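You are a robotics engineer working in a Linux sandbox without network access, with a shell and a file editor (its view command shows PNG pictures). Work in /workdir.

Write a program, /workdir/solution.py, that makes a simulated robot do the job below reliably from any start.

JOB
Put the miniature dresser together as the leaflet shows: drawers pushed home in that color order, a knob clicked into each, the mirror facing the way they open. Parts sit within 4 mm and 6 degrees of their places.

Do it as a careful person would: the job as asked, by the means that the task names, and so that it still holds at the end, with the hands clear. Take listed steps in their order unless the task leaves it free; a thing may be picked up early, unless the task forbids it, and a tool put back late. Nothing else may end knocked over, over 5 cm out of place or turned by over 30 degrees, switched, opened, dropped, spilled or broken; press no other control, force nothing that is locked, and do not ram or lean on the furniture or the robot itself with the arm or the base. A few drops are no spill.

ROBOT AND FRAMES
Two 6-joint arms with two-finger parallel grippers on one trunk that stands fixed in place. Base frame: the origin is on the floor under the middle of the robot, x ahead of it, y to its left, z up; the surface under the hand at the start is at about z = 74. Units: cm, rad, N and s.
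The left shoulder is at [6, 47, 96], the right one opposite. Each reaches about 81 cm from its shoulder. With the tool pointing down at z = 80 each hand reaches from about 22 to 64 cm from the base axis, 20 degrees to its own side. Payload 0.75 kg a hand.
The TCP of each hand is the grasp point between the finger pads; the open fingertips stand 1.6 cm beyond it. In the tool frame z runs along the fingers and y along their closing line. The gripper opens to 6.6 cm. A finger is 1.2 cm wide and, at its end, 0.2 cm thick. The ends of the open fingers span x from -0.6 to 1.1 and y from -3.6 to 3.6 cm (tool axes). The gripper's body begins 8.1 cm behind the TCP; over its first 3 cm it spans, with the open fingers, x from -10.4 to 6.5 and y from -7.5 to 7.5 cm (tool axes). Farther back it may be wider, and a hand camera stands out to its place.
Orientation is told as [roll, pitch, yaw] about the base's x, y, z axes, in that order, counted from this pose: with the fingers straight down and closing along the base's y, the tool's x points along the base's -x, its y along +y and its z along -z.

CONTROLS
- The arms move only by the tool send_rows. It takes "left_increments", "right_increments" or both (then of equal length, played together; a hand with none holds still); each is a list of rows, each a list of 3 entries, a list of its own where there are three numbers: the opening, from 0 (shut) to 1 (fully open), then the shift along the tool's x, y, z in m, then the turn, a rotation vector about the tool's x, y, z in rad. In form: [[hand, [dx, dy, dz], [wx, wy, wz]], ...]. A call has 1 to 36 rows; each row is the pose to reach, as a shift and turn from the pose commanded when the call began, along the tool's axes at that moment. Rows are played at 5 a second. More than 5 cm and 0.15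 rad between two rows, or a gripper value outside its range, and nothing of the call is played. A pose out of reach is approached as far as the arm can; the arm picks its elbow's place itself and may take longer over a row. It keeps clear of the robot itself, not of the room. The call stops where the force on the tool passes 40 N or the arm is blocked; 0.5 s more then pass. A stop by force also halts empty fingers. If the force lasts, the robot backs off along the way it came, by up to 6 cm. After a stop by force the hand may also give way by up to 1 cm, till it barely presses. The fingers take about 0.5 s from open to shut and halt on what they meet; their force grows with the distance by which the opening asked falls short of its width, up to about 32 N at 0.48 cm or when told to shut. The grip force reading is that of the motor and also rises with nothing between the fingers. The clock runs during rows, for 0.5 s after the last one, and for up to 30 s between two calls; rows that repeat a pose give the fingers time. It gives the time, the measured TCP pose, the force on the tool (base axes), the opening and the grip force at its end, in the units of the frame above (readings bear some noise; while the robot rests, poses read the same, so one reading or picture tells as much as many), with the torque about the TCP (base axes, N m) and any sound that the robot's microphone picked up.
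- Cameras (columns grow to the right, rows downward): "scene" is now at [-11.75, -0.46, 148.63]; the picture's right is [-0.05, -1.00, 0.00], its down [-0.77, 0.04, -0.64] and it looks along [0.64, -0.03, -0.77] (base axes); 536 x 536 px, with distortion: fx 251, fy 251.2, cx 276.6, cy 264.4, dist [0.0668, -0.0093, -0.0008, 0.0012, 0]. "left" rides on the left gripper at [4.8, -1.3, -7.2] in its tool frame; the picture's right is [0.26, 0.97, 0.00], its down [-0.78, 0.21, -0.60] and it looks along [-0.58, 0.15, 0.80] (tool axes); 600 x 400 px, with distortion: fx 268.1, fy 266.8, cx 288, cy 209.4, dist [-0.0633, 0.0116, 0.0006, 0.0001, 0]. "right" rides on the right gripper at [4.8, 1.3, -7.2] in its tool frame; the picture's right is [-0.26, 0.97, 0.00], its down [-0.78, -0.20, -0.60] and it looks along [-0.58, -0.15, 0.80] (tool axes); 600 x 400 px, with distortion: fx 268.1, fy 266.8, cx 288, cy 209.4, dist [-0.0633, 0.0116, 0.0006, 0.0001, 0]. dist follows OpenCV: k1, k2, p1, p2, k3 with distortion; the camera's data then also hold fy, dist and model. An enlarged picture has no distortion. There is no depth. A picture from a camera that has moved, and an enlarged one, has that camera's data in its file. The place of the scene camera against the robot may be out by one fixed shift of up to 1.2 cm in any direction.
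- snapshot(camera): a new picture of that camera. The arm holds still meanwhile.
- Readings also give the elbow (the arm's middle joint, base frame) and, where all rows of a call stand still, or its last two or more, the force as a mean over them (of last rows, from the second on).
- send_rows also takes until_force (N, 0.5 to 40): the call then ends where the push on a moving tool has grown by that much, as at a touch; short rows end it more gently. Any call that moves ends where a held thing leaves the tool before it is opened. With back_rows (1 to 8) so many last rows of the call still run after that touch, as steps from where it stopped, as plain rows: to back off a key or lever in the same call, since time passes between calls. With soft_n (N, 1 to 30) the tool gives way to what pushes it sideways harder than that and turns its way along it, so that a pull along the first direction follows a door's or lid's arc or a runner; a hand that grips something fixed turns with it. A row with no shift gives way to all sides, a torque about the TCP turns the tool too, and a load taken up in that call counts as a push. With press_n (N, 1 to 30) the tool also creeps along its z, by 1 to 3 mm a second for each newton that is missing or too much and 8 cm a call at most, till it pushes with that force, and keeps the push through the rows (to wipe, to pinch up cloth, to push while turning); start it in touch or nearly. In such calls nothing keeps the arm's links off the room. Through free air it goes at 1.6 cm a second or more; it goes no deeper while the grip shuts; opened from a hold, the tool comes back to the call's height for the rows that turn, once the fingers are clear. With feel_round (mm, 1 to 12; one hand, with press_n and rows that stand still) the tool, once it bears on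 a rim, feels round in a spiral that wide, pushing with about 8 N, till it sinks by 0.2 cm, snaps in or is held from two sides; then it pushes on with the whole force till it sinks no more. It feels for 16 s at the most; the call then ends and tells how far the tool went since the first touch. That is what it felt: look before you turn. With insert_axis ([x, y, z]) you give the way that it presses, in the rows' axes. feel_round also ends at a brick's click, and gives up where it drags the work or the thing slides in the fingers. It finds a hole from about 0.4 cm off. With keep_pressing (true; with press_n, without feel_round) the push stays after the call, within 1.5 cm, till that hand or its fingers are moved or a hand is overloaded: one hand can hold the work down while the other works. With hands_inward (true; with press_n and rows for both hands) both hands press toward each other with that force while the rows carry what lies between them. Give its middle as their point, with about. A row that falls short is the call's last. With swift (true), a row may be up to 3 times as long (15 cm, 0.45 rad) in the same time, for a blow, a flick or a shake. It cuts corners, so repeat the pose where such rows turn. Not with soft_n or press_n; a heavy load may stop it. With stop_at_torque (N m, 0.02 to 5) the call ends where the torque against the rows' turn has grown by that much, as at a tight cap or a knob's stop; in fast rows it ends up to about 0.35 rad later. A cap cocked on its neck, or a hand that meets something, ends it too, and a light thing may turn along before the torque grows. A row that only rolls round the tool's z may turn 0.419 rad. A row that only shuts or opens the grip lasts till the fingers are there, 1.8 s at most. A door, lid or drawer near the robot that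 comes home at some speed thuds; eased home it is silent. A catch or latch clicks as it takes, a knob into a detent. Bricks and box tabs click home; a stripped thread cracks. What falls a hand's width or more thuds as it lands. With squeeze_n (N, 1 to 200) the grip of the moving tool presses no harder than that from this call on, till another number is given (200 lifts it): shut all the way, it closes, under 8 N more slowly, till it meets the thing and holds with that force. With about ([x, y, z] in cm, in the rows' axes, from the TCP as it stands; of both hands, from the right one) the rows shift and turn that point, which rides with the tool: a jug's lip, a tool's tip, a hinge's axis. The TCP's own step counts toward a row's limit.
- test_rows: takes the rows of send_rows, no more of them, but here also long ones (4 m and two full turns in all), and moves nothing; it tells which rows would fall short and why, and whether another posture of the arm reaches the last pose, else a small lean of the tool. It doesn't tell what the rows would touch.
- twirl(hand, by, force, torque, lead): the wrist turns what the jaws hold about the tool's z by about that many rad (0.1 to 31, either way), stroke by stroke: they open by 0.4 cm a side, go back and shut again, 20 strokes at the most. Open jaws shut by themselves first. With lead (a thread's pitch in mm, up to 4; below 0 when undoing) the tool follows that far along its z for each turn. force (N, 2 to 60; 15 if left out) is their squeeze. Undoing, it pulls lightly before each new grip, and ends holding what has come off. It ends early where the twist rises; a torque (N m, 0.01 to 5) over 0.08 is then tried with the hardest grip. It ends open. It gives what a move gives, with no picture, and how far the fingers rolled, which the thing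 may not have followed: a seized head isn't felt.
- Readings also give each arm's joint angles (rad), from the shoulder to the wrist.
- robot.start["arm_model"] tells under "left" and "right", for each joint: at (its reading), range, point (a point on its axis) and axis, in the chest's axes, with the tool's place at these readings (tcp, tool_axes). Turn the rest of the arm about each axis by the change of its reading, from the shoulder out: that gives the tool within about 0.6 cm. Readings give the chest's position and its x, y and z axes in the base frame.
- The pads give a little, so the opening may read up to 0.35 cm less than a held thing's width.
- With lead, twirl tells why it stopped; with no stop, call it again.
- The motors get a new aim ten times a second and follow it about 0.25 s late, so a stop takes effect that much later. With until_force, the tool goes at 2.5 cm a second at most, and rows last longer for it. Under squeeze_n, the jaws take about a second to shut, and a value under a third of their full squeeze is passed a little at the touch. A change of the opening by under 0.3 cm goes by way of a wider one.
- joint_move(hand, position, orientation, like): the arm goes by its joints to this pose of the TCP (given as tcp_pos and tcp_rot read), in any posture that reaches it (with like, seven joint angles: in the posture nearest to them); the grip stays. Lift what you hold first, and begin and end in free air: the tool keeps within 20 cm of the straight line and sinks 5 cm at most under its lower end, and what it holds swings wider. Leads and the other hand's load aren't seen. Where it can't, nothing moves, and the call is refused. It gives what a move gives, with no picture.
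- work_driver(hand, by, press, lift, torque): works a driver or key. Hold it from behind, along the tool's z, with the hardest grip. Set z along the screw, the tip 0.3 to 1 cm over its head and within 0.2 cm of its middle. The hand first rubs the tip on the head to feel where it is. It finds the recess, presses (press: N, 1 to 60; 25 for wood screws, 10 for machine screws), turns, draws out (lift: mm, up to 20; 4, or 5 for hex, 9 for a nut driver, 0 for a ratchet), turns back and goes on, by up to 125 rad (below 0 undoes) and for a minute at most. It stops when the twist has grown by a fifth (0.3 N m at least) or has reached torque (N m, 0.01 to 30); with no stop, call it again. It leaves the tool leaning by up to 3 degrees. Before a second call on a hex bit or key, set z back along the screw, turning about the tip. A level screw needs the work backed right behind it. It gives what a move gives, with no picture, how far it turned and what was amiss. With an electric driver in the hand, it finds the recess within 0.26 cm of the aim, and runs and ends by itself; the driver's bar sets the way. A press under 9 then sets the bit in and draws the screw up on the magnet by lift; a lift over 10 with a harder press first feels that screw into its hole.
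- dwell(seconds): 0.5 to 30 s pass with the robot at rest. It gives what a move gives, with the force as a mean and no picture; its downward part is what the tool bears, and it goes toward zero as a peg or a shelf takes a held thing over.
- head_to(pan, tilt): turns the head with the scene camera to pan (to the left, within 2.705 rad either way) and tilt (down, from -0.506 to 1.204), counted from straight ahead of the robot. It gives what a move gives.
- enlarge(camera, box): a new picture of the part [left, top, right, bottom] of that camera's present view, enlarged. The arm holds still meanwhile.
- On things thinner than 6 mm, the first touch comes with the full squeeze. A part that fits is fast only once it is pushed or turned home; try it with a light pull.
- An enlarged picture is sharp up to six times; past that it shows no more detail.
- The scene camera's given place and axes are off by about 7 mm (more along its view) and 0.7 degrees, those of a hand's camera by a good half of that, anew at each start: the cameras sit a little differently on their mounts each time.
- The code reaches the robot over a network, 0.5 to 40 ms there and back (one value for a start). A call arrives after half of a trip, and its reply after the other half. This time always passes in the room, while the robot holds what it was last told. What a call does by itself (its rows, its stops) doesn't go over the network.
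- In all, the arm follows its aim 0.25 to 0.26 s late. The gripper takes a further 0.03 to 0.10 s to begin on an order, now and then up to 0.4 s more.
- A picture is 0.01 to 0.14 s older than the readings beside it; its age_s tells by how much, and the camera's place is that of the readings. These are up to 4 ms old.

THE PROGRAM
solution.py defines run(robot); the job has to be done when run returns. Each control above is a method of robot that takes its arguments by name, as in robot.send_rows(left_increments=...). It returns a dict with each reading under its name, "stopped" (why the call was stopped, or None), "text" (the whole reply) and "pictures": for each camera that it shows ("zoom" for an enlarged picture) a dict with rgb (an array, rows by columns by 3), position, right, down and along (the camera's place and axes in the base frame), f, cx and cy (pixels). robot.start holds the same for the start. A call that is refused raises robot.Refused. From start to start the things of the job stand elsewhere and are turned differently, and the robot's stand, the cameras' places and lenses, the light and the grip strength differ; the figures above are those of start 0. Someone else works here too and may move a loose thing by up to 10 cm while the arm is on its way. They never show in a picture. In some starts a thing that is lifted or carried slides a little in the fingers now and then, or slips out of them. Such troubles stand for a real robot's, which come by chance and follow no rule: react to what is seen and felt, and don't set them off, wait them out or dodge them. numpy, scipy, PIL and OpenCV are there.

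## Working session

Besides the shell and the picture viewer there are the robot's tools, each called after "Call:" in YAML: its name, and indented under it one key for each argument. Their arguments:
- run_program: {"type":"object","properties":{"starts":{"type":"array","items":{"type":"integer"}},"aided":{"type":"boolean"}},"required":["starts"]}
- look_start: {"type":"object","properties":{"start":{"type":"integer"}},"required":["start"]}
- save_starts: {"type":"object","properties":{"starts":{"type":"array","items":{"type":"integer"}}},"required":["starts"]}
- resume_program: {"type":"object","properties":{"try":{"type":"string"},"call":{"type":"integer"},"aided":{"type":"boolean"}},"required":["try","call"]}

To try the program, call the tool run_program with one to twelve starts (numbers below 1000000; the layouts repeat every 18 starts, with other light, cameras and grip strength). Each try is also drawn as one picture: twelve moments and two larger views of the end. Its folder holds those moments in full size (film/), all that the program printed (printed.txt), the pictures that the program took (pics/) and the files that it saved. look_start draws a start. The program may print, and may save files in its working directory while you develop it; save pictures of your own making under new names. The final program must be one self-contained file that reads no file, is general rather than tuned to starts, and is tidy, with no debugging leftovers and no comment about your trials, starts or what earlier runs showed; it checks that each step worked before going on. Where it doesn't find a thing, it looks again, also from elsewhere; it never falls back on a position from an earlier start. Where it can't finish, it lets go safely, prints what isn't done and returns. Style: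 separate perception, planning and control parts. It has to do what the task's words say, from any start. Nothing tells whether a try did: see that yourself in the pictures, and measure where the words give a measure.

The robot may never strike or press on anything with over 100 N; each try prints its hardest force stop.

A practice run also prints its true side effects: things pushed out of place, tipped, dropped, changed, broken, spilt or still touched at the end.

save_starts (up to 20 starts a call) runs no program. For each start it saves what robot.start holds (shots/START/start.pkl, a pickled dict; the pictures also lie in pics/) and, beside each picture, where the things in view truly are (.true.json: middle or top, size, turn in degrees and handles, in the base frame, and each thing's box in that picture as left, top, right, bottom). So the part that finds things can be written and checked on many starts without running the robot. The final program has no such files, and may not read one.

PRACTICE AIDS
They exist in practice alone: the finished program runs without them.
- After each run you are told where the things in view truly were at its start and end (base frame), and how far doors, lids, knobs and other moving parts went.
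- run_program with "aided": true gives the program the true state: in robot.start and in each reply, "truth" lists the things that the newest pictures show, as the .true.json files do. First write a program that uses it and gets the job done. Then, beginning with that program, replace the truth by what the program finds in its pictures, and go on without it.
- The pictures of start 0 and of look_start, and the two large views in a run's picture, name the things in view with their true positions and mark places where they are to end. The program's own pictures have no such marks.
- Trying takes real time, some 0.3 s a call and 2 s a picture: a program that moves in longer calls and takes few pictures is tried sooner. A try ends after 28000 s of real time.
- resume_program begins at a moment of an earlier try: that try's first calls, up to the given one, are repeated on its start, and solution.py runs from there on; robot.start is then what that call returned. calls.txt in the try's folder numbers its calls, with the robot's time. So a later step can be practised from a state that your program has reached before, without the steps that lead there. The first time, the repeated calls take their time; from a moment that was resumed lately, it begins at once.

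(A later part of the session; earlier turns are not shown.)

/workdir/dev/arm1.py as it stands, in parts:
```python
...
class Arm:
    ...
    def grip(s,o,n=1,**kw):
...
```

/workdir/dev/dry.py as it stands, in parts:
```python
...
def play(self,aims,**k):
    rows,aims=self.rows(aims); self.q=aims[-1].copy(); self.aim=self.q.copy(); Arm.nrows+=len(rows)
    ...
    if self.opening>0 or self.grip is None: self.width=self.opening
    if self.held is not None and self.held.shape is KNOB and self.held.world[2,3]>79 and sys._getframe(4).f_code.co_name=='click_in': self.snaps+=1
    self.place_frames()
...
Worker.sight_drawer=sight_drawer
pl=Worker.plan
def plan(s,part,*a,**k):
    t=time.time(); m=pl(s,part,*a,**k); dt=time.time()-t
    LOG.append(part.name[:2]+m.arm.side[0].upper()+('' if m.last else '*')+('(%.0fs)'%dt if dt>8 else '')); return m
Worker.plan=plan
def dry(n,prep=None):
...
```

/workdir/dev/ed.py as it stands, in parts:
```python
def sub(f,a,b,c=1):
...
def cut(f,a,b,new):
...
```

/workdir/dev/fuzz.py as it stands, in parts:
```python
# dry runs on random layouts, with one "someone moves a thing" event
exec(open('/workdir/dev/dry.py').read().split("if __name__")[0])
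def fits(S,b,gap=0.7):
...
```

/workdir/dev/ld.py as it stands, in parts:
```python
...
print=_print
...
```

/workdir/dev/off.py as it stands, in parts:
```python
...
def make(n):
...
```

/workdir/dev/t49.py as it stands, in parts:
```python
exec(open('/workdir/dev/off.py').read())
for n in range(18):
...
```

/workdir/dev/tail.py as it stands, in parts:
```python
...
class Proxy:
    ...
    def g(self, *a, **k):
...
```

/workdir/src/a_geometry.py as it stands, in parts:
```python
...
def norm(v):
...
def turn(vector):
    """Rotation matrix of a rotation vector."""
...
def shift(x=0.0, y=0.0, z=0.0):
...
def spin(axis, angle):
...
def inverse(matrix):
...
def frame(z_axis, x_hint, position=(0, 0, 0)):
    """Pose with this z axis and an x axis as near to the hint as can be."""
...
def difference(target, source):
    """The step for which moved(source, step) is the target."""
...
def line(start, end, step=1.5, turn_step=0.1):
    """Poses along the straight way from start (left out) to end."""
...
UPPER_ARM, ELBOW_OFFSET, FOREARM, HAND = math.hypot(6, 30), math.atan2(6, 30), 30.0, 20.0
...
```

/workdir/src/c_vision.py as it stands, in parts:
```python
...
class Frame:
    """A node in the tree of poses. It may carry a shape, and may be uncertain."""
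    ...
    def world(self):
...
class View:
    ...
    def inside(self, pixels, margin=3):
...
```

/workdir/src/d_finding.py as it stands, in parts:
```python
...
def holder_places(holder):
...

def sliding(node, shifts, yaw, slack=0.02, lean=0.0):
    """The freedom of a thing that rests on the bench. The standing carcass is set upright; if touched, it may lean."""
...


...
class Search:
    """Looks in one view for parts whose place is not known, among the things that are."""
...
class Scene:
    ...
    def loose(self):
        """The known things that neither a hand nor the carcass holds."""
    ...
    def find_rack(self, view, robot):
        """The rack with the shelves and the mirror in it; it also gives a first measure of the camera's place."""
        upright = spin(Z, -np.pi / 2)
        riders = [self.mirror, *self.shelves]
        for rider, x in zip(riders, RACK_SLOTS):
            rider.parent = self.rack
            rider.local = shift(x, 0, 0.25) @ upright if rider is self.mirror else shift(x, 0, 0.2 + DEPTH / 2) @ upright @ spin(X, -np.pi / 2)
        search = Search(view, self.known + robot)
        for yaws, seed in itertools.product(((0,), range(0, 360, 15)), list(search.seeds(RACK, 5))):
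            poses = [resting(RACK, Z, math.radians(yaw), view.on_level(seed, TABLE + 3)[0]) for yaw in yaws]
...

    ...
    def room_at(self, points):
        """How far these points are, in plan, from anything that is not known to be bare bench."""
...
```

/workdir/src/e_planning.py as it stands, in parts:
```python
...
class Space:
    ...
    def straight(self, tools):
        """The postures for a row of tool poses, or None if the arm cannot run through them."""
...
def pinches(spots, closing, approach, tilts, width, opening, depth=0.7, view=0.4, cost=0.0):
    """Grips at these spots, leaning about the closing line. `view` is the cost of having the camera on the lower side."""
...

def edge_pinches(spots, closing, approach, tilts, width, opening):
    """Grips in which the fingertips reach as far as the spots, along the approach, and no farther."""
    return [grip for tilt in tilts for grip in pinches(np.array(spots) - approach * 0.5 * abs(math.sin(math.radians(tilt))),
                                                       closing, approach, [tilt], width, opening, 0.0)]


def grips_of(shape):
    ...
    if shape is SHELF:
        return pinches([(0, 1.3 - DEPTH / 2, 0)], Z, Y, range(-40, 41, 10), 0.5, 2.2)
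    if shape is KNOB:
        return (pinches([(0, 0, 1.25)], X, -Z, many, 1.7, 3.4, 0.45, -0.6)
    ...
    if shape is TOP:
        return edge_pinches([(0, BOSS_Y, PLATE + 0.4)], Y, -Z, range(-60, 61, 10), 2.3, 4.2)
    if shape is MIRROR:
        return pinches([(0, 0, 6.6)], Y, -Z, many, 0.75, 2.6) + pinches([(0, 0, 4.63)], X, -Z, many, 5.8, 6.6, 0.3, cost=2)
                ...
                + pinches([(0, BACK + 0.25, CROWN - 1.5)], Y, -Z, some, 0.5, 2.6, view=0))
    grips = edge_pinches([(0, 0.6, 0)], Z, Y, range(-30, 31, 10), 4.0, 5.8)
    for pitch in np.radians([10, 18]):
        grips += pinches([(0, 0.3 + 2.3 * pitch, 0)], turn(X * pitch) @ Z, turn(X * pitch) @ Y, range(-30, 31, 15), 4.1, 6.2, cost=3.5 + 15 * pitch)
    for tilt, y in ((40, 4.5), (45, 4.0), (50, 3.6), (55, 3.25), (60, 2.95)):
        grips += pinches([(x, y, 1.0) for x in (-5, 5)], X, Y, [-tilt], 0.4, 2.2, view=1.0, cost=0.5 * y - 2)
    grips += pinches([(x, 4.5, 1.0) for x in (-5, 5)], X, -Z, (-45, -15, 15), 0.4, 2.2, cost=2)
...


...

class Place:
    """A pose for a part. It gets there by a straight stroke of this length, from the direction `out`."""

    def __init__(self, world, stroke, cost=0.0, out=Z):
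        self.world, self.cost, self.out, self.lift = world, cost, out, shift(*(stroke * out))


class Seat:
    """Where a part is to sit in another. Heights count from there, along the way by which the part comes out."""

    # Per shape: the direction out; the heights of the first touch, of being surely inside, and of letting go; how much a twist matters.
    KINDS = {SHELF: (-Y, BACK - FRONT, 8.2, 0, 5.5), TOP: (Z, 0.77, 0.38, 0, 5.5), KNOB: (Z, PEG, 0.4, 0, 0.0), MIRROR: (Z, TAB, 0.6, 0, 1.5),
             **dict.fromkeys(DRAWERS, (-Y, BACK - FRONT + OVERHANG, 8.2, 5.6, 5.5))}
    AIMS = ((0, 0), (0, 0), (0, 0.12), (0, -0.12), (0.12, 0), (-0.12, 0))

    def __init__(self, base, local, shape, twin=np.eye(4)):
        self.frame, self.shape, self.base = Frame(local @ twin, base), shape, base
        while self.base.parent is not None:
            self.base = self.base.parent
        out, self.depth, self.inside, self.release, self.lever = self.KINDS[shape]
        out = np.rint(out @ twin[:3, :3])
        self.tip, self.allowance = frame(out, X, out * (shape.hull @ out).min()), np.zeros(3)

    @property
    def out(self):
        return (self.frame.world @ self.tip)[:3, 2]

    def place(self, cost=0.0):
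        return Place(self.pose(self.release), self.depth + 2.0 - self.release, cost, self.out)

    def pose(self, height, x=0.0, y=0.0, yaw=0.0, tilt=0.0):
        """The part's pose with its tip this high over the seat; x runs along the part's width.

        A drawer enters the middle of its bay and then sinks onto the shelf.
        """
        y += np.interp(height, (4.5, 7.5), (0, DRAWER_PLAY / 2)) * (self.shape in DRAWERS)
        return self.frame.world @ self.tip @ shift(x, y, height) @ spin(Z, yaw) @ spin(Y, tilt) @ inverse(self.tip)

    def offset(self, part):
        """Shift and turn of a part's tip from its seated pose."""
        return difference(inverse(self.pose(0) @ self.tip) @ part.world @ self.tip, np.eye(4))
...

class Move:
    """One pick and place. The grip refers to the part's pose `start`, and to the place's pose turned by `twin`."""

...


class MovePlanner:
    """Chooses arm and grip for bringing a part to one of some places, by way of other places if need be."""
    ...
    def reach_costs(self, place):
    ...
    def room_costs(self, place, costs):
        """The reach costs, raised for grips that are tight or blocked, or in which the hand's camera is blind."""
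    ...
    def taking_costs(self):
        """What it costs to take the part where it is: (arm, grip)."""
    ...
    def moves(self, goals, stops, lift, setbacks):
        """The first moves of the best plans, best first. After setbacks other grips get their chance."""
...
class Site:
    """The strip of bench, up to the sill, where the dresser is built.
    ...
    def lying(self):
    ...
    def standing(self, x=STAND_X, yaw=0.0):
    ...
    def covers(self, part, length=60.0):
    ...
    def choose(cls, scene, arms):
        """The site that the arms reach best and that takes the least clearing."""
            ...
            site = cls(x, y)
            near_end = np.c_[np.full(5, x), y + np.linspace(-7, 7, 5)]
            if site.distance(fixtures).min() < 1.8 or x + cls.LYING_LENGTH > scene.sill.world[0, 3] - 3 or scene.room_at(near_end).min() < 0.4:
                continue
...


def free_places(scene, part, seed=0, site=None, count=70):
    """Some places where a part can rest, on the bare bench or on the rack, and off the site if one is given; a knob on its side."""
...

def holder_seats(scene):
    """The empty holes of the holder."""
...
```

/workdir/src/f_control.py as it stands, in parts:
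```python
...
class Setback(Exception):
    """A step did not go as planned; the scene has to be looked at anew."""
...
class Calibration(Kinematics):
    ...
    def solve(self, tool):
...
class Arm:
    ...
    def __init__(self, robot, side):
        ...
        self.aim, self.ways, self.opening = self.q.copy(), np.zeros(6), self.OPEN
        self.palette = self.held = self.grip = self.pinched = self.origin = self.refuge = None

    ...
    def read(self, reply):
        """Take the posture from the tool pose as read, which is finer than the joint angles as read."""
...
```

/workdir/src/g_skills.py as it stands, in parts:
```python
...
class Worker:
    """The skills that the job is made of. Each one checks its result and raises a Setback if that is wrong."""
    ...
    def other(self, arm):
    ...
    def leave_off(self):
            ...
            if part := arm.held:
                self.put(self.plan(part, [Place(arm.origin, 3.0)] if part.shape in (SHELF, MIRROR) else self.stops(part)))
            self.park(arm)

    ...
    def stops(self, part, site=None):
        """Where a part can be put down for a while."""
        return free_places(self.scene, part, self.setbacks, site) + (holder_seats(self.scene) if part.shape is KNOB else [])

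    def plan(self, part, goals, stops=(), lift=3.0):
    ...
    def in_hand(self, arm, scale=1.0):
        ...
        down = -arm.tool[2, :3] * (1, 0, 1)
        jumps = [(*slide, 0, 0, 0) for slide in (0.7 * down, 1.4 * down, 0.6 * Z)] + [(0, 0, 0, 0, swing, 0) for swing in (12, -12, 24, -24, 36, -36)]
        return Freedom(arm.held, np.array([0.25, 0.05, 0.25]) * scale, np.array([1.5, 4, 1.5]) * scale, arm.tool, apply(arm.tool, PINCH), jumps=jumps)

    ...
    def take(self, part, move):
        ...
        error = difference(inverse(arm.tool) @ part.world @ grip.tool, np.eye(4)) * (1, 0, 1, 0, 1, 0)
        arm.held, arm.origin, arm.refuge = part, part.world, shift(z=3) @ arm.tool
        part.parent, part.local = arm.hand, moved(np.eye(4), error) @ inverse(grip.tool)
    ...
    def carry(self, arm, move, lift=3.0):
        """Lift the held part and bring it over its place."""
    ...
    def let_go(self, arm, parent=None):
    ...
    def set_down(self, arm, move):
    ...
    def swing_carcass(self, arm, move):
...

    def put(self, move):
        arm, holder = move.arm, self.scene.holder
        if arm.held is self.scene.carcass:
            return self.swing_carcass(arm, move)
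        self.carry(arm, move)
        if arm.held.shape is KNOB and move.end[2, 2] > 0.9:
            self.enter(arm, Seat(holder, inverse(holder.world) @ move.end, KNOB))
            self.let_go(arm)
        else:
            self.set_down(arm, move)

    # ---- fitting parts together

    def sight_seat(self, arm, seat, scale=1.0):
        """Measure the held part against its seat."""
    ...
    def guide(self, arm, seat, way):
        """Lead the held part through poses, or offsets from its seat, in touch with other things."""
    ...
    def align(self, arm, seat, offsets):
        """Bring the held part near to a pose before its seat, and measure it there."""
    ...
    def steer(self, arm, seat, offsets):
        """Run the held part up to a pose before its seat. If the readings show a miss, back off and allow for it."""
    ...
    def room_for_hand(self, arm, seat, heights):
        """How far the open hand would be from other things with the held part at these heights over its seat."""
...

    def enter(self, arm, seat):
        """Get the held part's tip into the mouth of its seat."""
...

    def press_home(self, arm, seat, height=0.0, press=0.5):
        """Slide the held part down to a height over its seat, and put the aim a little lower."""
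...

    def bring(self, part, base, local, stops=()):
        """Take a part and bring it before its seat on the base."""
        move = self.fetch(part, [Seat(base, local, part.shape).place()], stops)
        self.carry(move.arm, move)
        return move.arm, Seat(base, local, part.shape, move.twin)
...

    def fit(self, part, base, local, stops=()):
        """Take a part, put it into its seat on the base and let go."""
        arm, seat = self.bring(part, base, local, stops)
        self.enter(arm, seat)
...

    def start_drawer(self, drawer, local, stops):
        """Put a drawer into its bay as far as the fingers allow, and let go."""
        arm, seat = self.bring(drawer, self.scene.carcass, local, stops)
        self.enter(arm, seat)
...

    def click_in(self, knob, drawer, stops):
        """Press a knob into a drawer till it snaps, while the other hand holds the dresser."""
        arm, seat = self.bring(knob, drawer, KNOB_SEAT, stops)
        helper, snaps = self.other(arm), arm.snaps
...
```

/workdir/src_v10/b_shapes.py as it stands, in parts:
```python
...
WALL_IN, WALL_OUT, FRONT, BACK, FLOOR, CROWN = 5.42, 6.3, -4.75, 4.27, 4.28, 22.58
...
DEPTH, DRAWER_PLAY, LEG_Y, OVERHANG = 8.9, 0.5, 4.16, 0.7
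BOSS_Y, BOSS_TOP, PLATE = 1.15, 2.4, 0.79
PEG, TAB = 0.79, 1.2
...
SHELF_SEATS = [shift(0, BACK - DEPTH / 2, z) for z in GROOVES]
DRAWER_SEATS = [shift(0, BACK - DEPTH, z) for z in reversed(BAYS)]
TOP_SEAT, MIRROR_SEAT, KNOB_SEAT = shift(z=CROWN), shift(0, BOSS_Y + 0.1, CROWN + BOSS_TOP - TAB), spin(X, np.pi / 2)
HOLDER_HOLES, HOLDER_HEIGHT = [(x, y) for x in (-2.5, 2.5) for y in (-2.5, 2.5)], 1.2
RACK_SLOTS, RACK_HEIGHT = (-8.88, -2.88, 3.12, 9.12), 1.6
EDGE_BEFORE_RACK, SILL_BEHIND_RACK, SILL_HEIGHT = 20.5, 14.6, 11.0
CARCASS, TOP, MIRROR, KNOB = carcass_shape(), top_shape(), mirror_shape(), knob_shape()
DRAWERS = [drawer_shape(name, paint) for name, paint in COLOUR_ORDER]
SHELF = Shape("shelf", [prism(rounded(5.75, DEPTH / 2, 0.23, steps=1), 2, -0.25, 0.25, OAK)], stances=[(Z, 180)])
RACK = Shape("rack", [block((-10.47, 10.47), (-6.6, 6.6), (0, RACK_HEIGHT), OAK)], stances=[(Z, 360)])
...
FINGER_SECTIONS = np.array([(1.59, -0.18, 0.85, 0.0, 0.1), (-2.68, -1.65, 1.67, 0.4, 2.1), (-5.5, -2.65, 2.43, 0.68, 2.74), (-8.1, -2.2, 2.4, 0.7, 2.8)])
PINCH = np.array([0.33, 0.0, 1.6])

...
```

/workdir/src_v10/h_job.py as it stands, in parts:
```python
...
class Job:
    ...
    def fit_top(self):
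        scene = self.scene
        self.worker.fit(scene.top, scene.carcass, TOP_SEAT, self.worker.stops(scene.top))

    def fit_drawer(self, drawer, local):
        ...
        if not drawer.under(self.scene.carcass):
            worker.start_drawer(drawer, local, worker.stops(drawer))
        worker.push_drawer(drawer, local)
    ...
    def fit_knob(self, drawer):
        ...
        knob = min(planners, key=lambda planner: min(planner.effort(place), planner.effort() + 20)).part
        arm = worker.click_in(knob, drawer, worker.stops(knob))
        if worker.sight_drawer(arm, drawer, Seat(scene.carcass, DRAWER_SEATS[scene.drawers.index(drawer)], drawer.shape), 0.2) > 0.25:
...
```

```bash
cd /workdir; cat > /tmp/e2.py <<'EOF'
exec(open('/workdir/dev/ed.py').read())
sub('e','''        return pinches([(0, 1.3 - DEPTH / 2, 0)], Z, Y, range(-40, 41, 10), 0.5, 2.2)
''','''        return [grip for deep in (2.8, 2.0) for grip in pinches([(0, -DEPTH / 2, 0)], Z, Y, range(-45, 46, 5), 0.5, 2.2, 0, cost=2.8 - deep, inset=deep)]
''') if 0 else None
sub('e','''        return pinches([(0, 1.3 - DEPTH / 2, 0)], Z, Y, range(-40, 41, 10), 0.5, 2.2)
''','''        return (pinches([(0, 2.2 - DEPTH / 2, 0)], Z, Y, range(-30, 31, 10), 0.5, 2.2)
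                + pinches([(0, 1.3 - DEPTH / 2, 0)], Z, Y, range(-45, 46, 5), 0.5, 2.2, cost=0.8))
''')
sub('e','''            near_end = np.c_[np.full(5, x), y + np.linspace(-7, 7, 5)]
''','''            plinth = np.c_[np.full(5, x + 2.5), y + np.linspace(-7, 7, 5)]
''')
sub('e','scene.room_at(near_end)','scene.room_at(plinth)')
EOF
python /tmp/e2.py; python dev/build.py >/dev/null; cat > dev/t70.py <<'EOF'
exec(open('/workdir/dev/off.py').read())
np.set_printoptions(precision=2,suppress=True,linewidth=200)
for n in range(18):
    job=make(n); S=job.scene; W=job.worker
    site=Site.choose(S,W.arms); S.carcass.put(site.lying())
    S.known=[b for b in S.known if not(b in S.drawers+S.knobs and site.covers(b))]
    out=[]
    for k in range(3):
        m=next(MovePlanner(S,W.arms,S.shelves[k]).moves([Seat(S.carcass,SHELF_SEATS[k],SHELF).place()],(),3.0,0),None)
        if m is None: out.append('none'); continue
        q=m.arm.model.solve(np.array([m.end@m.grip.tool,m.place.lift@m.end@m.grip.tool]))[0]
        t=m.end@m.grip.tool
        out.append('%s bend %.2f %.2f tilt %2.0f c%.1f'%(m.arm.side[0],*(q[:,2]-ELBOW_OFFSET),np.degrees(np.arccos(-t[2,2])),m.grip.cost))
        S.shelves[k].parent=S.carcass; S.shelves[k].local=SHELF_SEATS[k]
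    print(n,S.rack.world[:2,3].round(),site.x,site.y,' | '.join(out),flush=True)
EOF
head -12 dev/ld.py; python dev/t70.py
```

```text
# offline: loads all of src + tail; helpers to load logged looks/surveys/checkpoints
import glob,sys,json,os
for _f in sorted(glob.glob('/workdir/src/*.py'))+['/workdir/dev/tail.py']:
    _s=open(_f).read()
    if _f.endswith('tail.py'): _s=_s[:_s.index('def wrap_method')]
    exec(compile(_s,_f,'exec'))
print=_print
def rd(r): return sorted(glob.glob('/workdir/runs/'+r+'*'))[0]
def ck(r,k): return loads(pickle.load(open(f'{rd(r)}/c{k:02d}.pk','rb'))[1])
class Replay:
    def __init__(s,pics): s.pics=[dict(p,rgb=cv2.imdecode(p['rgb'],1)) for p in pics]
    def snapshot(s,camera): return {'pictures':{camera:s.pics.pop(0)}}
0 [ 43. -19.] 21.0 -1.0 r bend 1.26 1.11 tilt 10 c0.0 | r bend 1.29 1.15 tilt 20 c0.1 | r bend 1.12 0.97 tilt 20 c0.1
1 [ 43. -19.] 21.0 -3.0 r bend 1.36 1.21 tilt 10 c0.0 | r bend 1.38 1.24 tilt 20 c0.1 | r bend 1.21 1.07 tilt 20 c0.1
2 [ 43. -29.] 21.0 -12.0 r bend 1.40 1.26 tilt 10 c0.0 | r bend 1.57 1.43 tilt 10 c0.0 | r bend 1.41 1.27 tilt 10 c0.0
3 [ 48. -24.] 26.0 -7.0 r bend 1.38 1.23 tilt 10 c0.0 | r bend 1.35 1.22 tilt 20 c0.1 | r bend 1.16 1.01 tilt 20 c0.1
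4 [ 43. -14.] 21.0 2.0 r bend 1.30 1.16 tilt 20 c0.1 | r bend 1.15 1.00 tilt 20 c0.1 | r bend 1.14 1.02 tilt 30 c0.2
5 [ 43. -14.] 21.0 2.0 r bend 1.30 1.16 tilt 20 c0.1 | r bend 1.15 1.00 tilt 20 c0.1 | r bend 1.14 1.02 tilt 30 c0.2
6 [ 43. -19.] 21.0 -1.0 r bend 1.26 1.11 tilt 10 c0.0 | r bend 1.29 1.15 tilt 20 c0.1 | r bend 1.12 0.97 tilt 20 c0.1
7 [ 43. -19.] 21.0 -1.0 r bend 1.27 1.11 tilt 10 c0.0 | r bend 1.29 1.15 tilt 20 c0.1 | r bend 1.12 0.97 tilt 20 c0.1
8 [ 43. -19.] 21.0 -3.0 r bend 1.36 1.21 tilt 10 c0.0 | r bend 1.37 1.24 tilt 20 c0.1 | r bend 1.21 1.06 tilt 20 c0.1
9 [ 43. -19.] 21.0 -3.0 r bend 1.36 1.21 tilt 10 c0.0 | r bend 1.37 1.24 tilt 20 c0.1 | r bend 1.21 1.07 tilt 20 c0.1
10 [ 48. -24.] 26.0 0.0 r bend 1.24 1.09 tilt 20 c0.1 | r bend 1.22 1.09 tilt 30 c0.2 | r bend 1.01 0.87 tilt 30 c0.2
11 [ 48. -14.] 26.0 2.0 r bend 1.14 0.99 tilt 20 c0.1 | r bend 1.13 1.00 tilt 30 c0.2 | r bend 0.91 0.76 tilt 30 c0.2
12 [ 48. -14.] 26.0 2.0 r bend 1.14 0.99 tilt 20 c0.1 | r bend 1.13 1.00 tilt 30 c0.2 | r bend 0.91 0.76 tilt 30 c0.2
13 [48. -9.] 26.0 7.0 r bend 1.06 0.93 tilt 30 c0.2 | r bend 0.86 0.70 tilt 30 c0.2 | r bend 0.88 0.77 tilt 45 c1.3
14 [43. -9.] 21.0 7.0 r bend 1.22 1.10 tilt 30 c0.2 | r bend 1.07 0.94 tilt 30 c0.2 | r bend 0.88 0.72 tilt 30 c0.2
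15 [ 48. -14.] 26.0 2.0 r bend 1.14 0.99 tilt 20 c0.1 | r bend 1.13 1.00 tilt 30 c0.2 | r bend 0.91 0.76 tilt 30 c0.2
16 [ 43. -19.] 21.0 -1.0 r bend 1.26 1.11 tilt 10 c0.0 | r bend 1.29 1.15 tilt 20 c0.1 | r bend 1.12 0.97 tilt 20 c0.1
17 [ 48. -14.] 26.0 2.0 r bend 1.14 0.99 tilt 20 c0.1 | r bend 1.13 1.00 tilt 30 c0.2 | r bend 0.91 0.76 tilt 30 c0.2
```

```bash
cd /workdir; cat > /tmp/e3.py <<'EOF'
exec(open('/workdir/dev/ed.py').read())
sub('e','''        return edge_pinches([(0, BOSS_Y, PLATE + 0.4)], Y, -Z, range(-60, 61, 10), 2.3, 4.2)
''','''        return [grip for tilt in range(-60, 61, 10) for grip in edge_pinches([(0, BOSS_Y, PLATE + 0.18 + abs(tilt) / 300)], Y, -Z, [tilt], 2.3, 4.2)]
''')
sub('e','''def edge_pinches(spots, closing, approach, tilts, width, opening):''','''def edge_pinches(spots, closing, approach, tilts, width, opening, cost=0.0):''')
sub('e','''closing, approach, [tilt], width, opening, 0.0)]''','''closing, approach, [tilt], width, opening, 0.0, cost=cost)]''')
sub('e','''    grips = edge_pinches([(0, 0.6, 0)], Z, Y, range(-30, 31, 10), 4.0, 5.8)
''','''    flat = turn(X * -FINGER_TAPER)
    grips = pinches([(0, 1.5, -0.07)], flat @ Z, flat @ Y, range(-30, 31, 10), 3.8, 5.8)
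    grips += edge_pinches([(0, 0.6, 0)], Z, Y, range(-30, 31, 10), 4.0, 5.8, 3.0)
''')
sub('e','view=1.0, cost=0.5 * y - 2)','view=1.0, cost=0.5 * y)')
sub('b','''PINCH = np.array([0.33, 0.0, 1.6])''','''PINCH, FINGER_TAPER = np.array([0.33, 0.0, 1.6]), 0.094''')
cut('e','class Place:','class Move:','''class Place:
    """A pose for a part, perhaps in a hole or slot of a base. It gets there by a straight stroke from the direction `out`."""

    def __init__(self, world, stroke, cost=0.0, out=Z, base=None):
        self.world, self.cost, self.out, self.lift, self.base = world, cost, out, shift(*(stroke * out)), base


class Seat:
    """Where a part is to sit in another. Heights count from there, along the way by which the part comes out."""

    # Per shape: the direction out, the heights of the first touch and of letting go, and how far in it is surely inside.
    KINDS = {SHELF: (-Y, BACK - FRONT, 0, 0.25), TOP: (Z, 0.77, 0, 0.39), KNOB: (Z, PEG, 0, 0.39), MIRROR: (Z, TAB, 0, 0.6),
             **dict.fromkeys(DRAWERS, (-Y, BACK - FRONT + OVERHANG, 5.6, 1.5))}
    AIMS = ((0, 0), (0, 0), (0, 0.12), (0, -0.12), (0.12, 0), (-0.12, 0))

    def __init__(self, base, local, shape, twin=np.eye(4)):
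        self.frame, self.shape, self.base = Frame(local @ twin, base), shape, base
        while self.base.parent is not None:
            self.base = self.base.parent
        out, self.depth, self.release, sure = self.KINDS[shape]
        self.depth = SLOT_DEPTH if base.shape is RACK else self.depth
        out = np.rint(out @ twin[:3, :3])
        self.tip, self.inside, self.allowance = frame(out, X, out * (shape.hull @ out).min()), self.depth - sure, np.zeros(3)

    @property
    def out(self):
        return (self.frame.world @ self.tip)[:3, 2]

    def place(self, cost=0.0):
        return Place(self.pose(self.release), self.depth + 2.0 - self.release, cost, self.out)

    def pose(self, height, x=0.0, y=0.0, yaw=0.0, tilt=0.0):
        """The part's pose with its tip this high over the seat; x runs along the part's width.

        A drawer enters the middle of its bay and then sinks onto the shelf.
        """
        y += np.interp(height, (4.5, 7.5), (0, DRAWER_PLAY / 2)) * (self.shape in DRAWERS)
        return self.frame.world @ self.tip @ shift(x, y, height) @ spin(Z, yaw) @ spin(Y, tilt) @ inverse(self.tip)

    def offset(self, part):
        """Shift and turn of a part's tip from its seated pose."""
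        return difference(inverse(self.pose(0) @ self.tip) @ part.world @ self.tip, np.eye(4))

    def way_in(self, attempt):
        """The offsets at which the part is measured and at which it is aimed, and the stages that then lead it inside.

        A stage has its offsets, and the point along the part's width that has to be inside after it. A shelf goes
        in corner by corner, and a wiggle makes each find its groove. The other parts go round in small circles;
        those with round pegs first try it straight.
        """
        depth, (x, y) = self.depth, self.AIMS[attempt]
        if self.shape is SHELF:
            tilt, corner, shares = 0.07, SHELF.high[0], np.linspace(0, 1, 33)
            wiggle = np.sin(8 * np.pi * shares) * np.interp(shares, (0, 0.5, 0.8, 1), (0.2, 0.4, 0.4, 0.2)) * (1.3 if attempt else 1) / corner
            first = [(depth + 0.55 - 0.7 * done, x + max(-0.1, 0.8 * done - 0.6), y, yaw, tilt) for done, yaw in zip(shares, wiggle)]
            second = [(depth - 0.25 - 0.7 * done, x + 0.1, y - corner * yaw, yaw, tilt) for done, yaw in zip(shares, wiggle / 2)]
            return (depth + 1.3, x - 0.1, y, 0, tilt), (depth + 0.7, x - 0.1, y, 0, tilt), [(first, corner), (second, -corner)]
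        turns = np.linspace(0, 3, 25)
        circle = np.exp(2j * np.pi * turns)
        if self.shape in DRAWERS:
            way = [(8.6 - 0.3 * done, x + spot.real, y + 0.7 * spot.imag) for done, spot in zip(turns, np.minimum(0.1 + 0.1 * turns, 0.28) * circle)]
            return (depth + 0.45, x, y), (depth - 0.5, x, y), [([(8.9, x, y), *way, (7.65,), (7.6,)], 0)]
        way = [(depth - 0.15 - 0.08 * done, x + spot.real, y + spot.imag) for done, spot in zip(turns, np.minimum(0.1 * turns, 0.2) * circle)]
        way = way if attempt or self.shape is MIRROR else way[:1]
        way = [(depth, x, y), *way, *((h, x, y) for h in np.linspace(depth - 0.4, self.inside - 0.35, 3))]
        return (depth + 0.75, x, y), (depth + 0.15, x, y), [(way, 0)]


''')
cut('e','def holder_seats(scene):',None,'''def free_seats(scene, part):
    """The empty holes of the holder for a knob, or the empty slots of the rack for a shelf or the mirror."""
    base = scene.holder if part.shape is KNOB else scene.rack
    worlds = holder_places(base) if part.shape is KNOB else [base.world @ slot for slot in rack_slots(part.shape)]
    taken = [other.world[:2, 3] for other in scene.loose() if other is not base]
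    return [Place(world, 3.4, base=base) for world in worlds if base in scene.known and all(norm(spot - world[:2, 3]) > 2 for spot in taken)]
''')
sub('b','''RACK_SLOTS, RACK_HEIGHT = (-8.88, -2.88, 3.12, 9.12), 1.6''','''RACK_SLOTS, RACK_HEIGHT, SLOT_DEPTH = (-8.88, -2.88, 3.12, 9.12), 1.6, 1.4''')
sub('d','''def sliding(node''','''def rack_slots(shape):
    """Where the mirror or the shelves stand in the rack, in its frame."""
    upright = shift(z=RACK_HEIGHT - SLOT_DEPTH) @ spin(Z, -np.pi / 2)
    if shape is MIRROR:
        return [shift(RACK_SLOTS[0], 0, 0.05) @ upright]
    return [shift(x, 0, DEPTH / 2) @ upright @ spin(X, -np.pi / 2) for x in RACK_SLOTS[1:]]


def sliding(node''')
cut('d','''        upright = spin(Z, -np.pi / 2)
        riders''','''        search = Search(view, self.known + robot)
        for yaws''','''        riders = [self.mirror, *self.shelves]
        for rider, slot in zip(riders, rack_slots(MIRROR) + rack_slots(SHELF)):
            rider.parent, rider.local = self.rack, slot
''')
sub('g','''        return free_places(self.scene, part, self.setbacks, site) + (holder_seats(self.scene) if part.shape is KNOB else [])
''','''        places = free_seats(self.scene, part) if part.shape in (KNOB, SHELF, MIRROR) else []
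        return places if part.shape in (SHELF, MIRROR) else places + free_places(self.scene, part, self.setbacks, site)
''')
sub('g','''[Place(arm.origin, 3.0)] if part.shape in (SHELF, MIRROR) else self.stops(part)''','self.stops(part)')
sub('g','''arm.held, arm.origin, arm.refuge = part, part.world, shift(z=3) @ arm.tool''','''arm.held, arm.refuge = part, shift(z=3) @ arm.tool''')
sub('f','self.pinched = self.origin = self.refuge','self.pinched = self.refuge')
cut('g','    def put(self, move):','    # ---- fitting','''    def put(self, move):
        arm, base = move.arm, move.place.base
        if arm.held is self.scene.carcass:
            return self.swing_carcass(arm, move)
        self.carry(arm, move)
        if base is None:
            return self.set_down(arm, move)
        seat = Seat(base, inverse(base.world) @ move.place.world, arm.held.shape, move.twin)
        self.enter(arm, seat)
        self.press_home(arm, seat, press=0.1)
        self.let_go(arm).put(seat.pose(0))

''')
cut('g','    def enter(self, arm, seat):','    def press_home','''    def advance(self, arm, seat, way, point):
        """Lead the held part along a way, and see whether this point along its width is then inside."""
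        self.guide(arm, seat, way)
        seat.allowance *= 0
        with suppress(Setback):
            offset = self.sight_seat(arm, seat, 0.5)
            return offset[2] - point * offset[4] < seat.inside

    def enter(self, arm, seat):
        """Get the held part's tip into the mouth of its seat."""
        part = arm.held
        for attempt in range(len(seat.AIMS)):
            far, near, stages = seat.way_in(attempt)
            self.align(arm, seat, far)
            if self.room_for_hand(arm, seat, [seat.release + 0.4 * (seat.release > 0)])[0] < -0.3:
                raise Setback(f"the {part.name} has shifted in the fingers")
            self.steer(arm, seat, near)
            if all(self.advance(arm, seat, *stage) for stage in stages):
                return
            self.guide(arm, seat, line(part.world, shift(*(2.0 * seat.out)) @ part.world, 0.5))
        raise Setback(f"the {part.name} does not go in")

''')
sub('g','''    def bring(self, part, base, local, stops=()):''','''    def bring(self, part, base, local):''')
sub('g','''.place()], stops)
        self.carry''','''.place()], self.stops(part))
        self.carry''')
sub('g','def fit(self, part, base, local, stops=()):','def fit(self, part, base, local):')
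sub('g','self.bring(part, base, local, stops)','self.bring(part, base, local)')
sub('g','def start_drawer(self, drawer, local, stops):','def start_drawer(self, drawer, local):')
sub('g','self.scene.carcass, local, stops)','self.scene.carcass, local)')
sub('g','def click_in(self, knob, drawer, stops):','def click_in(self, knob, drawer):')
sub('g','drawer, KNOB_SEAT, stops)','drawer, KNOB_SEAT)')
sub('h','''        scene = self.scene
        self.worker.fit(scene.top, scene.carcass, TOP_SEAT, self.worker.stops(scene.top))
''','''        self.worker.fit(self.scene.top, self.scene.carcass, TOP_SEAT)
''')
sub('h','start_drawer(drawer, local, worker.stops(drawer))','start_drawer(drawer, local)')
sub('h','click_in(knob, drawer, worker.stops(knob))','click_in(knob, drawer)')
sub('g','''for slide in (0.7 * down, 1.4 * down, 0.6 * Z)]''','''for slide in (0.7 * down, 1.4 * down, 0.7 * Z, -0.7 * Z)]''')
EOF
python /tmp/e3.py; grep -n "lever\b" src/*.py | head; sed -n '/^class Freedom/,/^class View/p' src/c_vision.py; cat dev/build.py
```

```text
src/e_planning.py:321:            lever = np.abs((np.cross(middle - tools[:, :3, 3], Z) * tools[:, :3, 1]).sum(1))
src/e_planning.py:322:            costs += np.where(lever < 7, 0.02 * lever ** 2, np.inf)[:, None]
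class Freedom:
    """How far a frame may be off: standard deviations along and about given axes (cm, degrees), or a covariance.

    The jumps are larger steps, in the same terms, that the frame may have made all at once.
    """

    def __init__(self, node, shifts=0.0, turns=0.0, axes=None, pivot=None, covariance=None, jumps=()):
        self.node, self.prior, self.jumps = node, node.local.copy(), jumps
        axes = np.eye(3) if axes is None else axes[:3, :3]
        self.basis = inverse(node.world) @ pose(axes, node.middle if pivot is None else pivot)
        if covariance is None:
            self.root = np.diag(np.r_[np.broadcast_to(shifts, 3), np.radians(np.broadcast_to(turns, 3))])
        else:
            self.root = np.linalg.cholesky(covariance)
        self.value = np.zeros(6)

    def stepped(self, step):
        return trued(self.prior @ self.basis @ pose(turn(step[3:]), step[:3]) @ inverse(self.basis))

    def widened(self, factor, jump=None):
        """A wider freedom, about the same pose or about where a jump leads."""
        wider = copy.copy(self)
        wider.root = factor * self.root
        if jump is not None:
            wider.prior = self.stepped(np.r_[jump[:3], np.radians(jump[3:])])
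        wider.set(np.zeros(6))
        return wider

    def set(self, value):
        self.value = value
        self.node.local = self.stepped(self.root @ value)

    def motion(self, points):
        """How points riding on the frame move with each of the six values: (n, 6, 3)."""
        here = self.node.world @ self.basis
        axes = (here[:3, :3] @ turn(-self.root[3:] @ self.value)).T
        out = np.empty((len(points), 6, 3))
        out[:, :3] = axes
        out[:, 3:] = np.cross(axes[None], (points - here[:3, 3])[:, None])
        return self.root.T @ out


class View:
# usage: build.py final | build.py [stop=N] [from=RUN:STEP] [exp=file]
import sys,glob,base64,pickle
src=''.join(open(f).read() for f in sorted(glob.glob('/workdir/src/*.py')))
if sys.argv[1:]!=['final']:
    o=dict(a.split('=') for a in sys.argv[1:]); DEV={'quiet':1}
    if 'stop' in o: DEV['stop']=int(o['stop'])
    if 'from' in o:
        r,k=o['from'].split(':'); d=glob.glob('/workdir/runs/'+r+'*')[0]; b=open(f'{d}/c{int(k):02d}.pk','rb').read()
        DEV.update(state=base64.b64encode(b).decode(),first=int(o.get('first',k))); print('resume',d.split('/')[-1],'call',pickle.loads(b)[0])
    src+=open('/workdir/dev/tail.py').read()+'DEV = %r\n'%DEV
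    if 'exp' in o: src+=open(o['exp']).read()
compile(src,'solution.py','exec'); open('/workdir/solution.py','w').write(src)
```

```bash
cd /workdir; cat > /tmp/e4.py <<'EOF'
exec(open('/workdir/dev/ed.py').read())
sub('dev/dry.py',"sys._getframe(4).f_code.co_name=='click_in'","sys._getframe(4).f_code.co_name=='click_in'")
EOF
python /tmp/e4.py; (timeout 500 python dev/dry.py 13 11 > /tmp/d1.txt 2>&1 &); timeout 500 python dev/dry.py 3 8; sleep 15; cat /tmp/d1.txt
```

```text
The dresser is together.
3 site 26.0 -7.0 crR teL knR caR shR shR shR caR toR crR grL teR blL knR knR knR knR miR rows 2639 48s
The dresser is together.
8 site 21.0 -3.0 knR knR knR caR shR shR shR caR toR* toR crL grL teL* teL blL* blL knR knR knR knR miR rows 2827 65s
The dresser is together.
13 site 26.0 7.0 grL knR caL shR shR shR caL toR* toR crL grL teL* teL blL* blL knR knR knR knR miR rows 2633 44s
The dresser is together.
11 site 26.0 2.0 caL* caL shR shR shR knR caL toR* toR crL grL teL* teL blL* blL knR knR knR knR miR rows 2701 42s
```

```bash
cd /workdir; python - <<'EOF'
exec(open('/workdir/dev/ed.py').read())
sub('dev/dry.py',"""LOG.append(part.name[:2]+m.arm.side[0].upper()+""","""LOG.append(part.name[:2]+m.arm.side[0].upper()+(GK(m.grip) if part.shape in DRAWERS else '')+""")
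sub('dev/dry.py',"pl=Worker.plan\n","pl=Worker.plan\ndef GK(g): return {3.8:'',4.0:'s',4.1:'p',.4:'w'}.get(g.width,'?')\n")
EOF
cat > dev/t71.py <<'EOF'
exec(open('/workdir/dev/off.py').read())
np.set_printoptions(precision=1,suppress=True,linewidth=220)
def GK(g): return {3.8:'D',4.0:'s',4.1:'p',.4:'w'}.get(g.width,'?')
for n in map(int,sys.argv[1:]):
    job=make(n); S=job.scene; W=job.worker
    site=Site.choose(S,W.arms); S.carcass.put(site.standing())
    for p,l in zip(S.shelves+[S.top],SHELF_SEATS+[TOP_SEAT]): p.parent=S.carcass; p.local=l
    for d,l in zip(S.drawers,DRAWER_SEATS):
        P=MovePlanner(S,W.arms,d); pl=Seat(S.carcass,l,d.shape).place()
        a=P.taking_costs(); b=P.room_costs(pl,P.reach_costs(pl)).min(-1); c=np.array([g.cost for g in P.grips]); K=np.array([GK(g) for g in P.grips])
        print(n,d.name[:2],(d.middle-S.rack.middle)[:2],'top',d.world[:2,2],' '.join('%s take %.1f put %.1f both %.1f |'%(k,a[:,K==k].min(),b[:,K==k].min(),(a+b+c)[:,K==k].min()) for k in 'Dspw'))
        d.parent=S.carcass; d.local=l
EOF
python dev/t71.py 13 11 8 3 0 1
```

```text
13 cr [-12.2  38.3] top [-0.8  0.6] D take 0.2 put 0.1 both 0.5 | s take 0.1 put 0.1 both 3.4 | p take 0.1 put 0.1 both 6.6 | w take 2.9 put 0.2 both 6.5 |
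13 gr [-15.1  22.2] top [ 1.  -0.2] D take 0.2 put 0.2 both 1.0 | s take 0.2 put 0.4 both 5.0 | p take 0.1 put inf both inf | w take inf put 0.2 both inf |
13 te [-0.6 48. ] top [0.8 0.6] D take 0.1 put inf both inf | s take 0.1 put inf both inf | p take 0.1 put inf both inf | w take inf put 0.2 both inf |
13 bl [-0.3 30.2] top [ 0.4 -0.9] D take 0.7 put inf both inf | s take 0.5 put inf both inf | p take 0.1 put inf both inf | w take inf put 0.7 both inf |
11 cr [ 9.7 29.8] top [0.3 1. ] D take 0.6 put 0.1 both 1.4 | s take 0.6 put 0.1 both 4.1 | p take inf put 0.1 both inf | w take inf put 0.2 both inf |
11 gr [-2.2 43.7] top [0.9 0.4] D take 0.1 put 0.2 both 0.7 | s take 0.1 put 0.8 both 4.8 | p take 0.1 put inf both inf | w take inf put 0.1 both inf |
11 te [10.3 41.5] top [1.  0.1] D take inf put inf both inf | s take inf put inf both inf | p take 0.6 put inf both inf | w take inf put 0.1 both inf |
11 bl [-8.1 30.7] top [ 1.  -0.2] D take 0.1 put inf both inf | s take 0.1 put inf both inf | p take 0.1 put inf both inf | w take inf put 0.7 both inf |
8 cr [ 6.  40.7] top [0.4 0.9] D take 0.1 put 0.1 both 0.7 | s take 0.1 put 0.1 both 3.6 | p take 0.1 put 0.1 both 6.8 | w take inf put 0.2 both inf |
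8 gr [-9.3 49.1] top [ 0. -1.] D take 0.9 put 0.2 both 1.3 | s take 0.3 put 0.7 both 4.7 | p take 1.1 put inf both inf | w take 0.1 put 0.1 both 5.6 |
8 te [ 3.3 53.1] top [-0. -1.] D take 0.7 put inf both inf | s take 0.3 put inf both inf | p take 1.0 put inf both inf | w take inf put 0.1 both inf |
8 bl [-4.3 30.1] top [ 0.6 -0.8] D take 0.3 put inf both inf | s take 0.2 put inf both inf | p take 0.1 put inf both inf | w take inf put 0.7 both inf |
3 cr [-2.1 16.9] top [-1. -0.] D take inf put 0.1 both inf | s take inf put 0.1 both inf | p take inf put 0.1 both inf | w take inf put 0.2 both inf |
3 gr [ 9.7 42.9] top [-1.  -0.2] D take inf put 0.2 both inf | s take inf put 0.4 both inf | p take inf put inf both inf | w take 1.2 put 0.2 both 5.1 |
3 te [ 2.1 27.7] top [-0.  1.] D take inf put inf both inf | s take inf put inf both inf | p take inf put inf both inf | w take inf put 0.2 both inf |
3 bl [-5.9 44.1] top [-0.9 -0.4] D take 0.1 put inf both inf | s take 0.1 put inf both inf | p take 0.1 put inf both inf | w take 0.1 put 0.7 both 3.5 |
0 cr [ 2.1 33.6] top [0.6 0.8] D take 0.1 put 0.1 both 0.6 | s take 0.1 put 0.1 both 3.7 | p take 0.4 put 0.1 both 7.2 | w take inf put 0.3 both inf |
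0 gr [-2.8 47.3] top [-0.7  0.7] D take 0.2 put 0.2 both 0.7 | s take 0.1 put 0.9 both 4.6 | p take 0.1 put inf both inf | w take 2.7 put 0.2 both 6.1 |
0 te [10.2 46.1] top [-0.9  0.5] D take 0.5 put inf both inf | s take 0.4 put inf both inf | p take inf put inf both inf | w take inf put 0.1 both inf |
0 bl [-9.1 35. ] top [-0.9 -0.4] D take 0.2 put inf both inf | s take 0.2 put inf both inf | p take 0.1 put inf both inf | w take 0.1 put 0.7 both inf |
1 cr [10.4 30.9] top [ 1.  -0.2] D take inf put 0.1 both inf | s take inf put 0.1 both inf | p take 1.2 put 0.1 both inf | w take inf put 0.2 both inf |
1 gr [-9.6 45.1] top [ 0.1 -1. ] D take 0.1 put 0.2 both 0.5 | s take 0.1 put 0.7 both 4.5 | p take 0.1 put inf both inf | w take 0.2 put 0.1 both 5.8 |
1 te [ 5.7 41.8] top [0.1 1. ] D take 0.1 put inf both inf | s take 0.1 put inf both inf | p take 0.2 put inf both inf | w take 0.5 put 0.1 both 4.3 |
1 bl [-2.6 33.6] top [ 0.1 -1. ] D take 0.1 put inf both inf | s take 0.1 put inf both inf | p take 0.1 put inf both inf | w take inf put 0.7 both inf |
```

```bash
cd /workdir; for s in 39 44 29; do echo "--- $s"; grep -E "^==|plan|slipped|fingers \(0|WIDE|FAIL|missed|does not|not where" runs/026_start$s/trace.txt | cut -c1-150 | sed -n '1,200p' | awk '/== 6 /{f=1} f' | grep -vE "== 1[1-5]" | head -42 | sed 's/from .* along \(\[[^]]*\]\) to/ \1 to/; s/cam.*//; s/  */ /g'; done
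```

```text
--- 39
== 6 fit the top #228 t=422 real=780
 plan top right last=True [ 0.73 0.22 -0.64] to [47. -9. 99.] along [ 0. 0.77 -0.64] 
 #233 fingers (0,) -> 2.31
== 7 fit the cream drawer #256 t=470 real=866
== 7 fit the cream drawer #284 t=580 real=1066 c51
== 7 fit the cream drawer #318 t=694 real=1275 c52
== 7 fit the cream drawer #352 t=812 real=1497 c53
== 7 fit the cream drawer #386 t=936 real=1737 c54
== 7 fit the cream drawer #420 t=1051 real=1954 c55
== 7 fit the cream drawer #454 t=1170 real=2163 c56
== end #494 t=1310 real=2409
--- 44
== 6 fit the top #319 t=470 real=807
 plan top right last=False [ 0.16 -0.07 -0.98] to [ 47. -36. 77.] along [ 0. 0.17 -0.98] 
 #324 fingers (0,) -> 2.32
 plan top right last=True [ 0. -0.5 -0.87] to [47. -5. 99.] along [-0. 0.5 -0.87] 
 #341 fingers (0,) -> 2.32
== 6 fit the top #343 t=518 real=875 c52
 plan top right last=True [-0.01 -0.5 -0.87] to [47. -5. 99.] along [-0. 0.5 -0.87] 
 #356 fingers (0,) -> 2.32
== 7 fit the cream drawer #378 t=561 real=952
 plan cream left last=True [ 0.16 -0.07 -0.98] to [34. -4. 95.] along [ 0.99 -0.16 -0. ] 
 #383 fingers (0,) -> 3.98
== 8 fit the green drawer #415 t=616 real=1047
 plan green left last=True [-0.5 0.01 -0.87] to [34. -3. 90.] along [ 0.87 -0.49 0. ] 
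 #420 fingers (0,) -> 3.98
== 9 fit the teal drawer #456 t=685 real=1159
 plan teal left last=False [ 0. 0. -1.] to [49. 30. 84.] along [ 0. 0. -1.] 
 #461 fingers (0,) -> 3.98
 plan teal left last=True [ 0.71 0.41 -0.57] to [38. 1. 87.] along [ 0.57 0.01 -0.82] 
 #479 fingers (0,) -> 0.32
== 10 fit the blue drawer #510 t=765 real=1292
 plan blue left last=False [-0.14 -0.1 -0.98] to [39. 18. 84.] along [-0.09 0.15 -0.98] 
 #515 fingers (0,) -> 3.98
== 10 fit the blue drawer #517 t=778 real=1308 c53
 plan blue left last=False [-0.27 -0.42 -0.87] to [37. 26. 78.] along [ 0.25 0.43 -0.87] 
 #530 fingers (0,) -> 0.32
 plan blue left last=True [ 0.35 0.61 -0.71] to [39. 1. 82.] along [ 0.71 0.02 -0.71] 
 #547 fingers (0,) -> 0.32
 plan knob right last=True [-0.46 0.19 -0.87] to [39. -4. 81.] along [ 0.87 0.03 -0.5 ] 
 #586 fingers (0,) -> 1.52
 #593 fingers (0,) -> 2.32
 #599 look r FAIL hand 0.00 0.0 | knob q0.00 0.00 0.0 | carcass q0.00 0.00 0.0 | blue q0.00 0.00 0.0 11.5s 
fit the blue drawer's knob: the knob and its seat are not where they were thought to be
 plan knob right last=True [-0.02 -0.02 -1. ] to [39. -4. 81.] along [ 0.85 0.03 -0.52] 
 #616 fingers (0,) -> 2.32
 plan knob right last=True [-0.32 -0.13 -0.94] to [39. -4. 86.] along [ 0.94 0.03 -0.35] 
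 #646 fingers (0,) -> 1.56
 #653 fingers (0,) -> 2.32
 plan knob right last=True [-0.12 0.12 -0.99] to [39. -4. 90.] along [ 0.98 0.19 -0. ] 
 #695 fingers (0,) -> 1.56
 #702 fingers (0,) -> 2.32
 plan knob right last=True [-0.15 0.06 -0.99] to [39. -5. 94.] along [ 0.98 0.08 -0.16] 
 #735 fingers (0,) -> 1.56
--- 29
== 6 fit the top #220 t=326 real=583
 plan top right last=False [ 0. -0. -1.] to [ 49. -15. 78.] along [ 0. 0. -1.] 
 #225 fingers (0,) -> 2.31
 plan top right last=True [-0. 0.64 -0.77] to [47. -0. 99.] along [-0. 0.64 -0.77] 
 #241 fingers (0,) -> 2.31
== 6 fit the top #242 t=364 real=635 c50
 plan top right last=True [-0.03 0.77 -0.64] to [47. 0. 99.] along [-0. 0.77 -0.64] 
 #255 fingers (0,) -> 2.31
== 7 fit the cream drawer #276 t=405 real=708
 plan cream left last=True [ 0.48 -0.14 -0.86] to [35. 2. 94.] along [ 0.87 -0.49 0. ] 
 #281 fingers (0,) -> 3.98
 #285 look l 0.84/376 0.88/711 hand 0.02 0.2 | cream q0.79 0.11 25.7 | carcass q0.87 0.03 0.1 10.5s WIDE
== 7 fit the cream drawer #285 t=425 real=745 c51
 plan cream left last=False [ 0.04 0.02 -1. ] to [33. 39. 84.] along [-0.01 0.83 -0.56] 
 plan cream left last=True [ 0. 0.34 -0.94] to [34. 2. 94.] along [ 0.94 -0.33 0. ] 
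 #309 fingers (0,) -> 3.99
== 8 fit the green drawer #345 t=521 real=913
 plan green left last=True [ 0.19 -0.46 -0.87] to [35. 2. 90.] along [ 0.87 -0.49 -0. ] 
 #350 fingers (0,) -> 3.99
fit the green drawer: the green slipped out of the fingers
== 8 fit the green drawer #351 t=532 real=928 c52
 plan green left last=True [ 0.2 -0.46 -0.87] to [35. 2. 90.] along [ 0.87 -0.49 -0. ] 
 #364 fingers (0,) -> 3.99
== 9 fit the teal drawer #397 t=621 real=1081
 plan teal left last=False [ 0.19 -0.24 -0.95] to [49. 30. 83.] along [-0.27 0.14 -0.95] 
 #402 fingers (0,) -> 4.15
 plan teal left last=True [ 0.71 0.41 -0.57] to [39. -4. 87.] along [ 0.57 0. -0.82] 
 #418 fingers (0,) -> 0.33
 #423 look l 0.76/419 0.73/217 hand 0.07 0.2 | teal q0.80 0.65 9.8 | carcass q0.79 0.85 1.8 4.4s WIDE
== 10 fit the blue drawer #452 t=715 real=1235
 plan blue left last=False [-0.04 -0.17 -0.98] to [37. 28. 84.] along [-0.15 0.09 -0.98] 
 #457 fingers (0,) -> 3.99
== 10 fit the blue drawer #459 t=726 real=1250 c53
 plan blue left last=False [-0.14 -0.68 -0.72] to [42. 33. 83.] along [ 0.35 -0.61 -0.71] 
 #472 fingers (0,) -> 3.95
 plan blue left last=True [ 0.61 0.36 -0.71] to [39. 6. 82.] along [ 0.71 0.02 -0.71] 
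 #488 fingers (0,) -> 0.33
 plan knob right last=True [ 0.71 -0.29 -0.64] to [39. 1. 81.] along [ 0.64 0.01 -0.77] 
 #530 fingers (0,) -> 1.56
 #537 fingers (0,) -> 2.31
 #543 look r 0.86/353 0.64/521 hand 0.12 0.1 | knob q0.83 0.01 0.3 | carcass q0.75 0.13 0.3 | blue q0.91 0.02 0.2 5.5s WIDE
 plan knob right last=True [-0.35 0.35 -0.87] to [39. 1. 85.] along [ 0.87 0.01 -0.5 ] 
```

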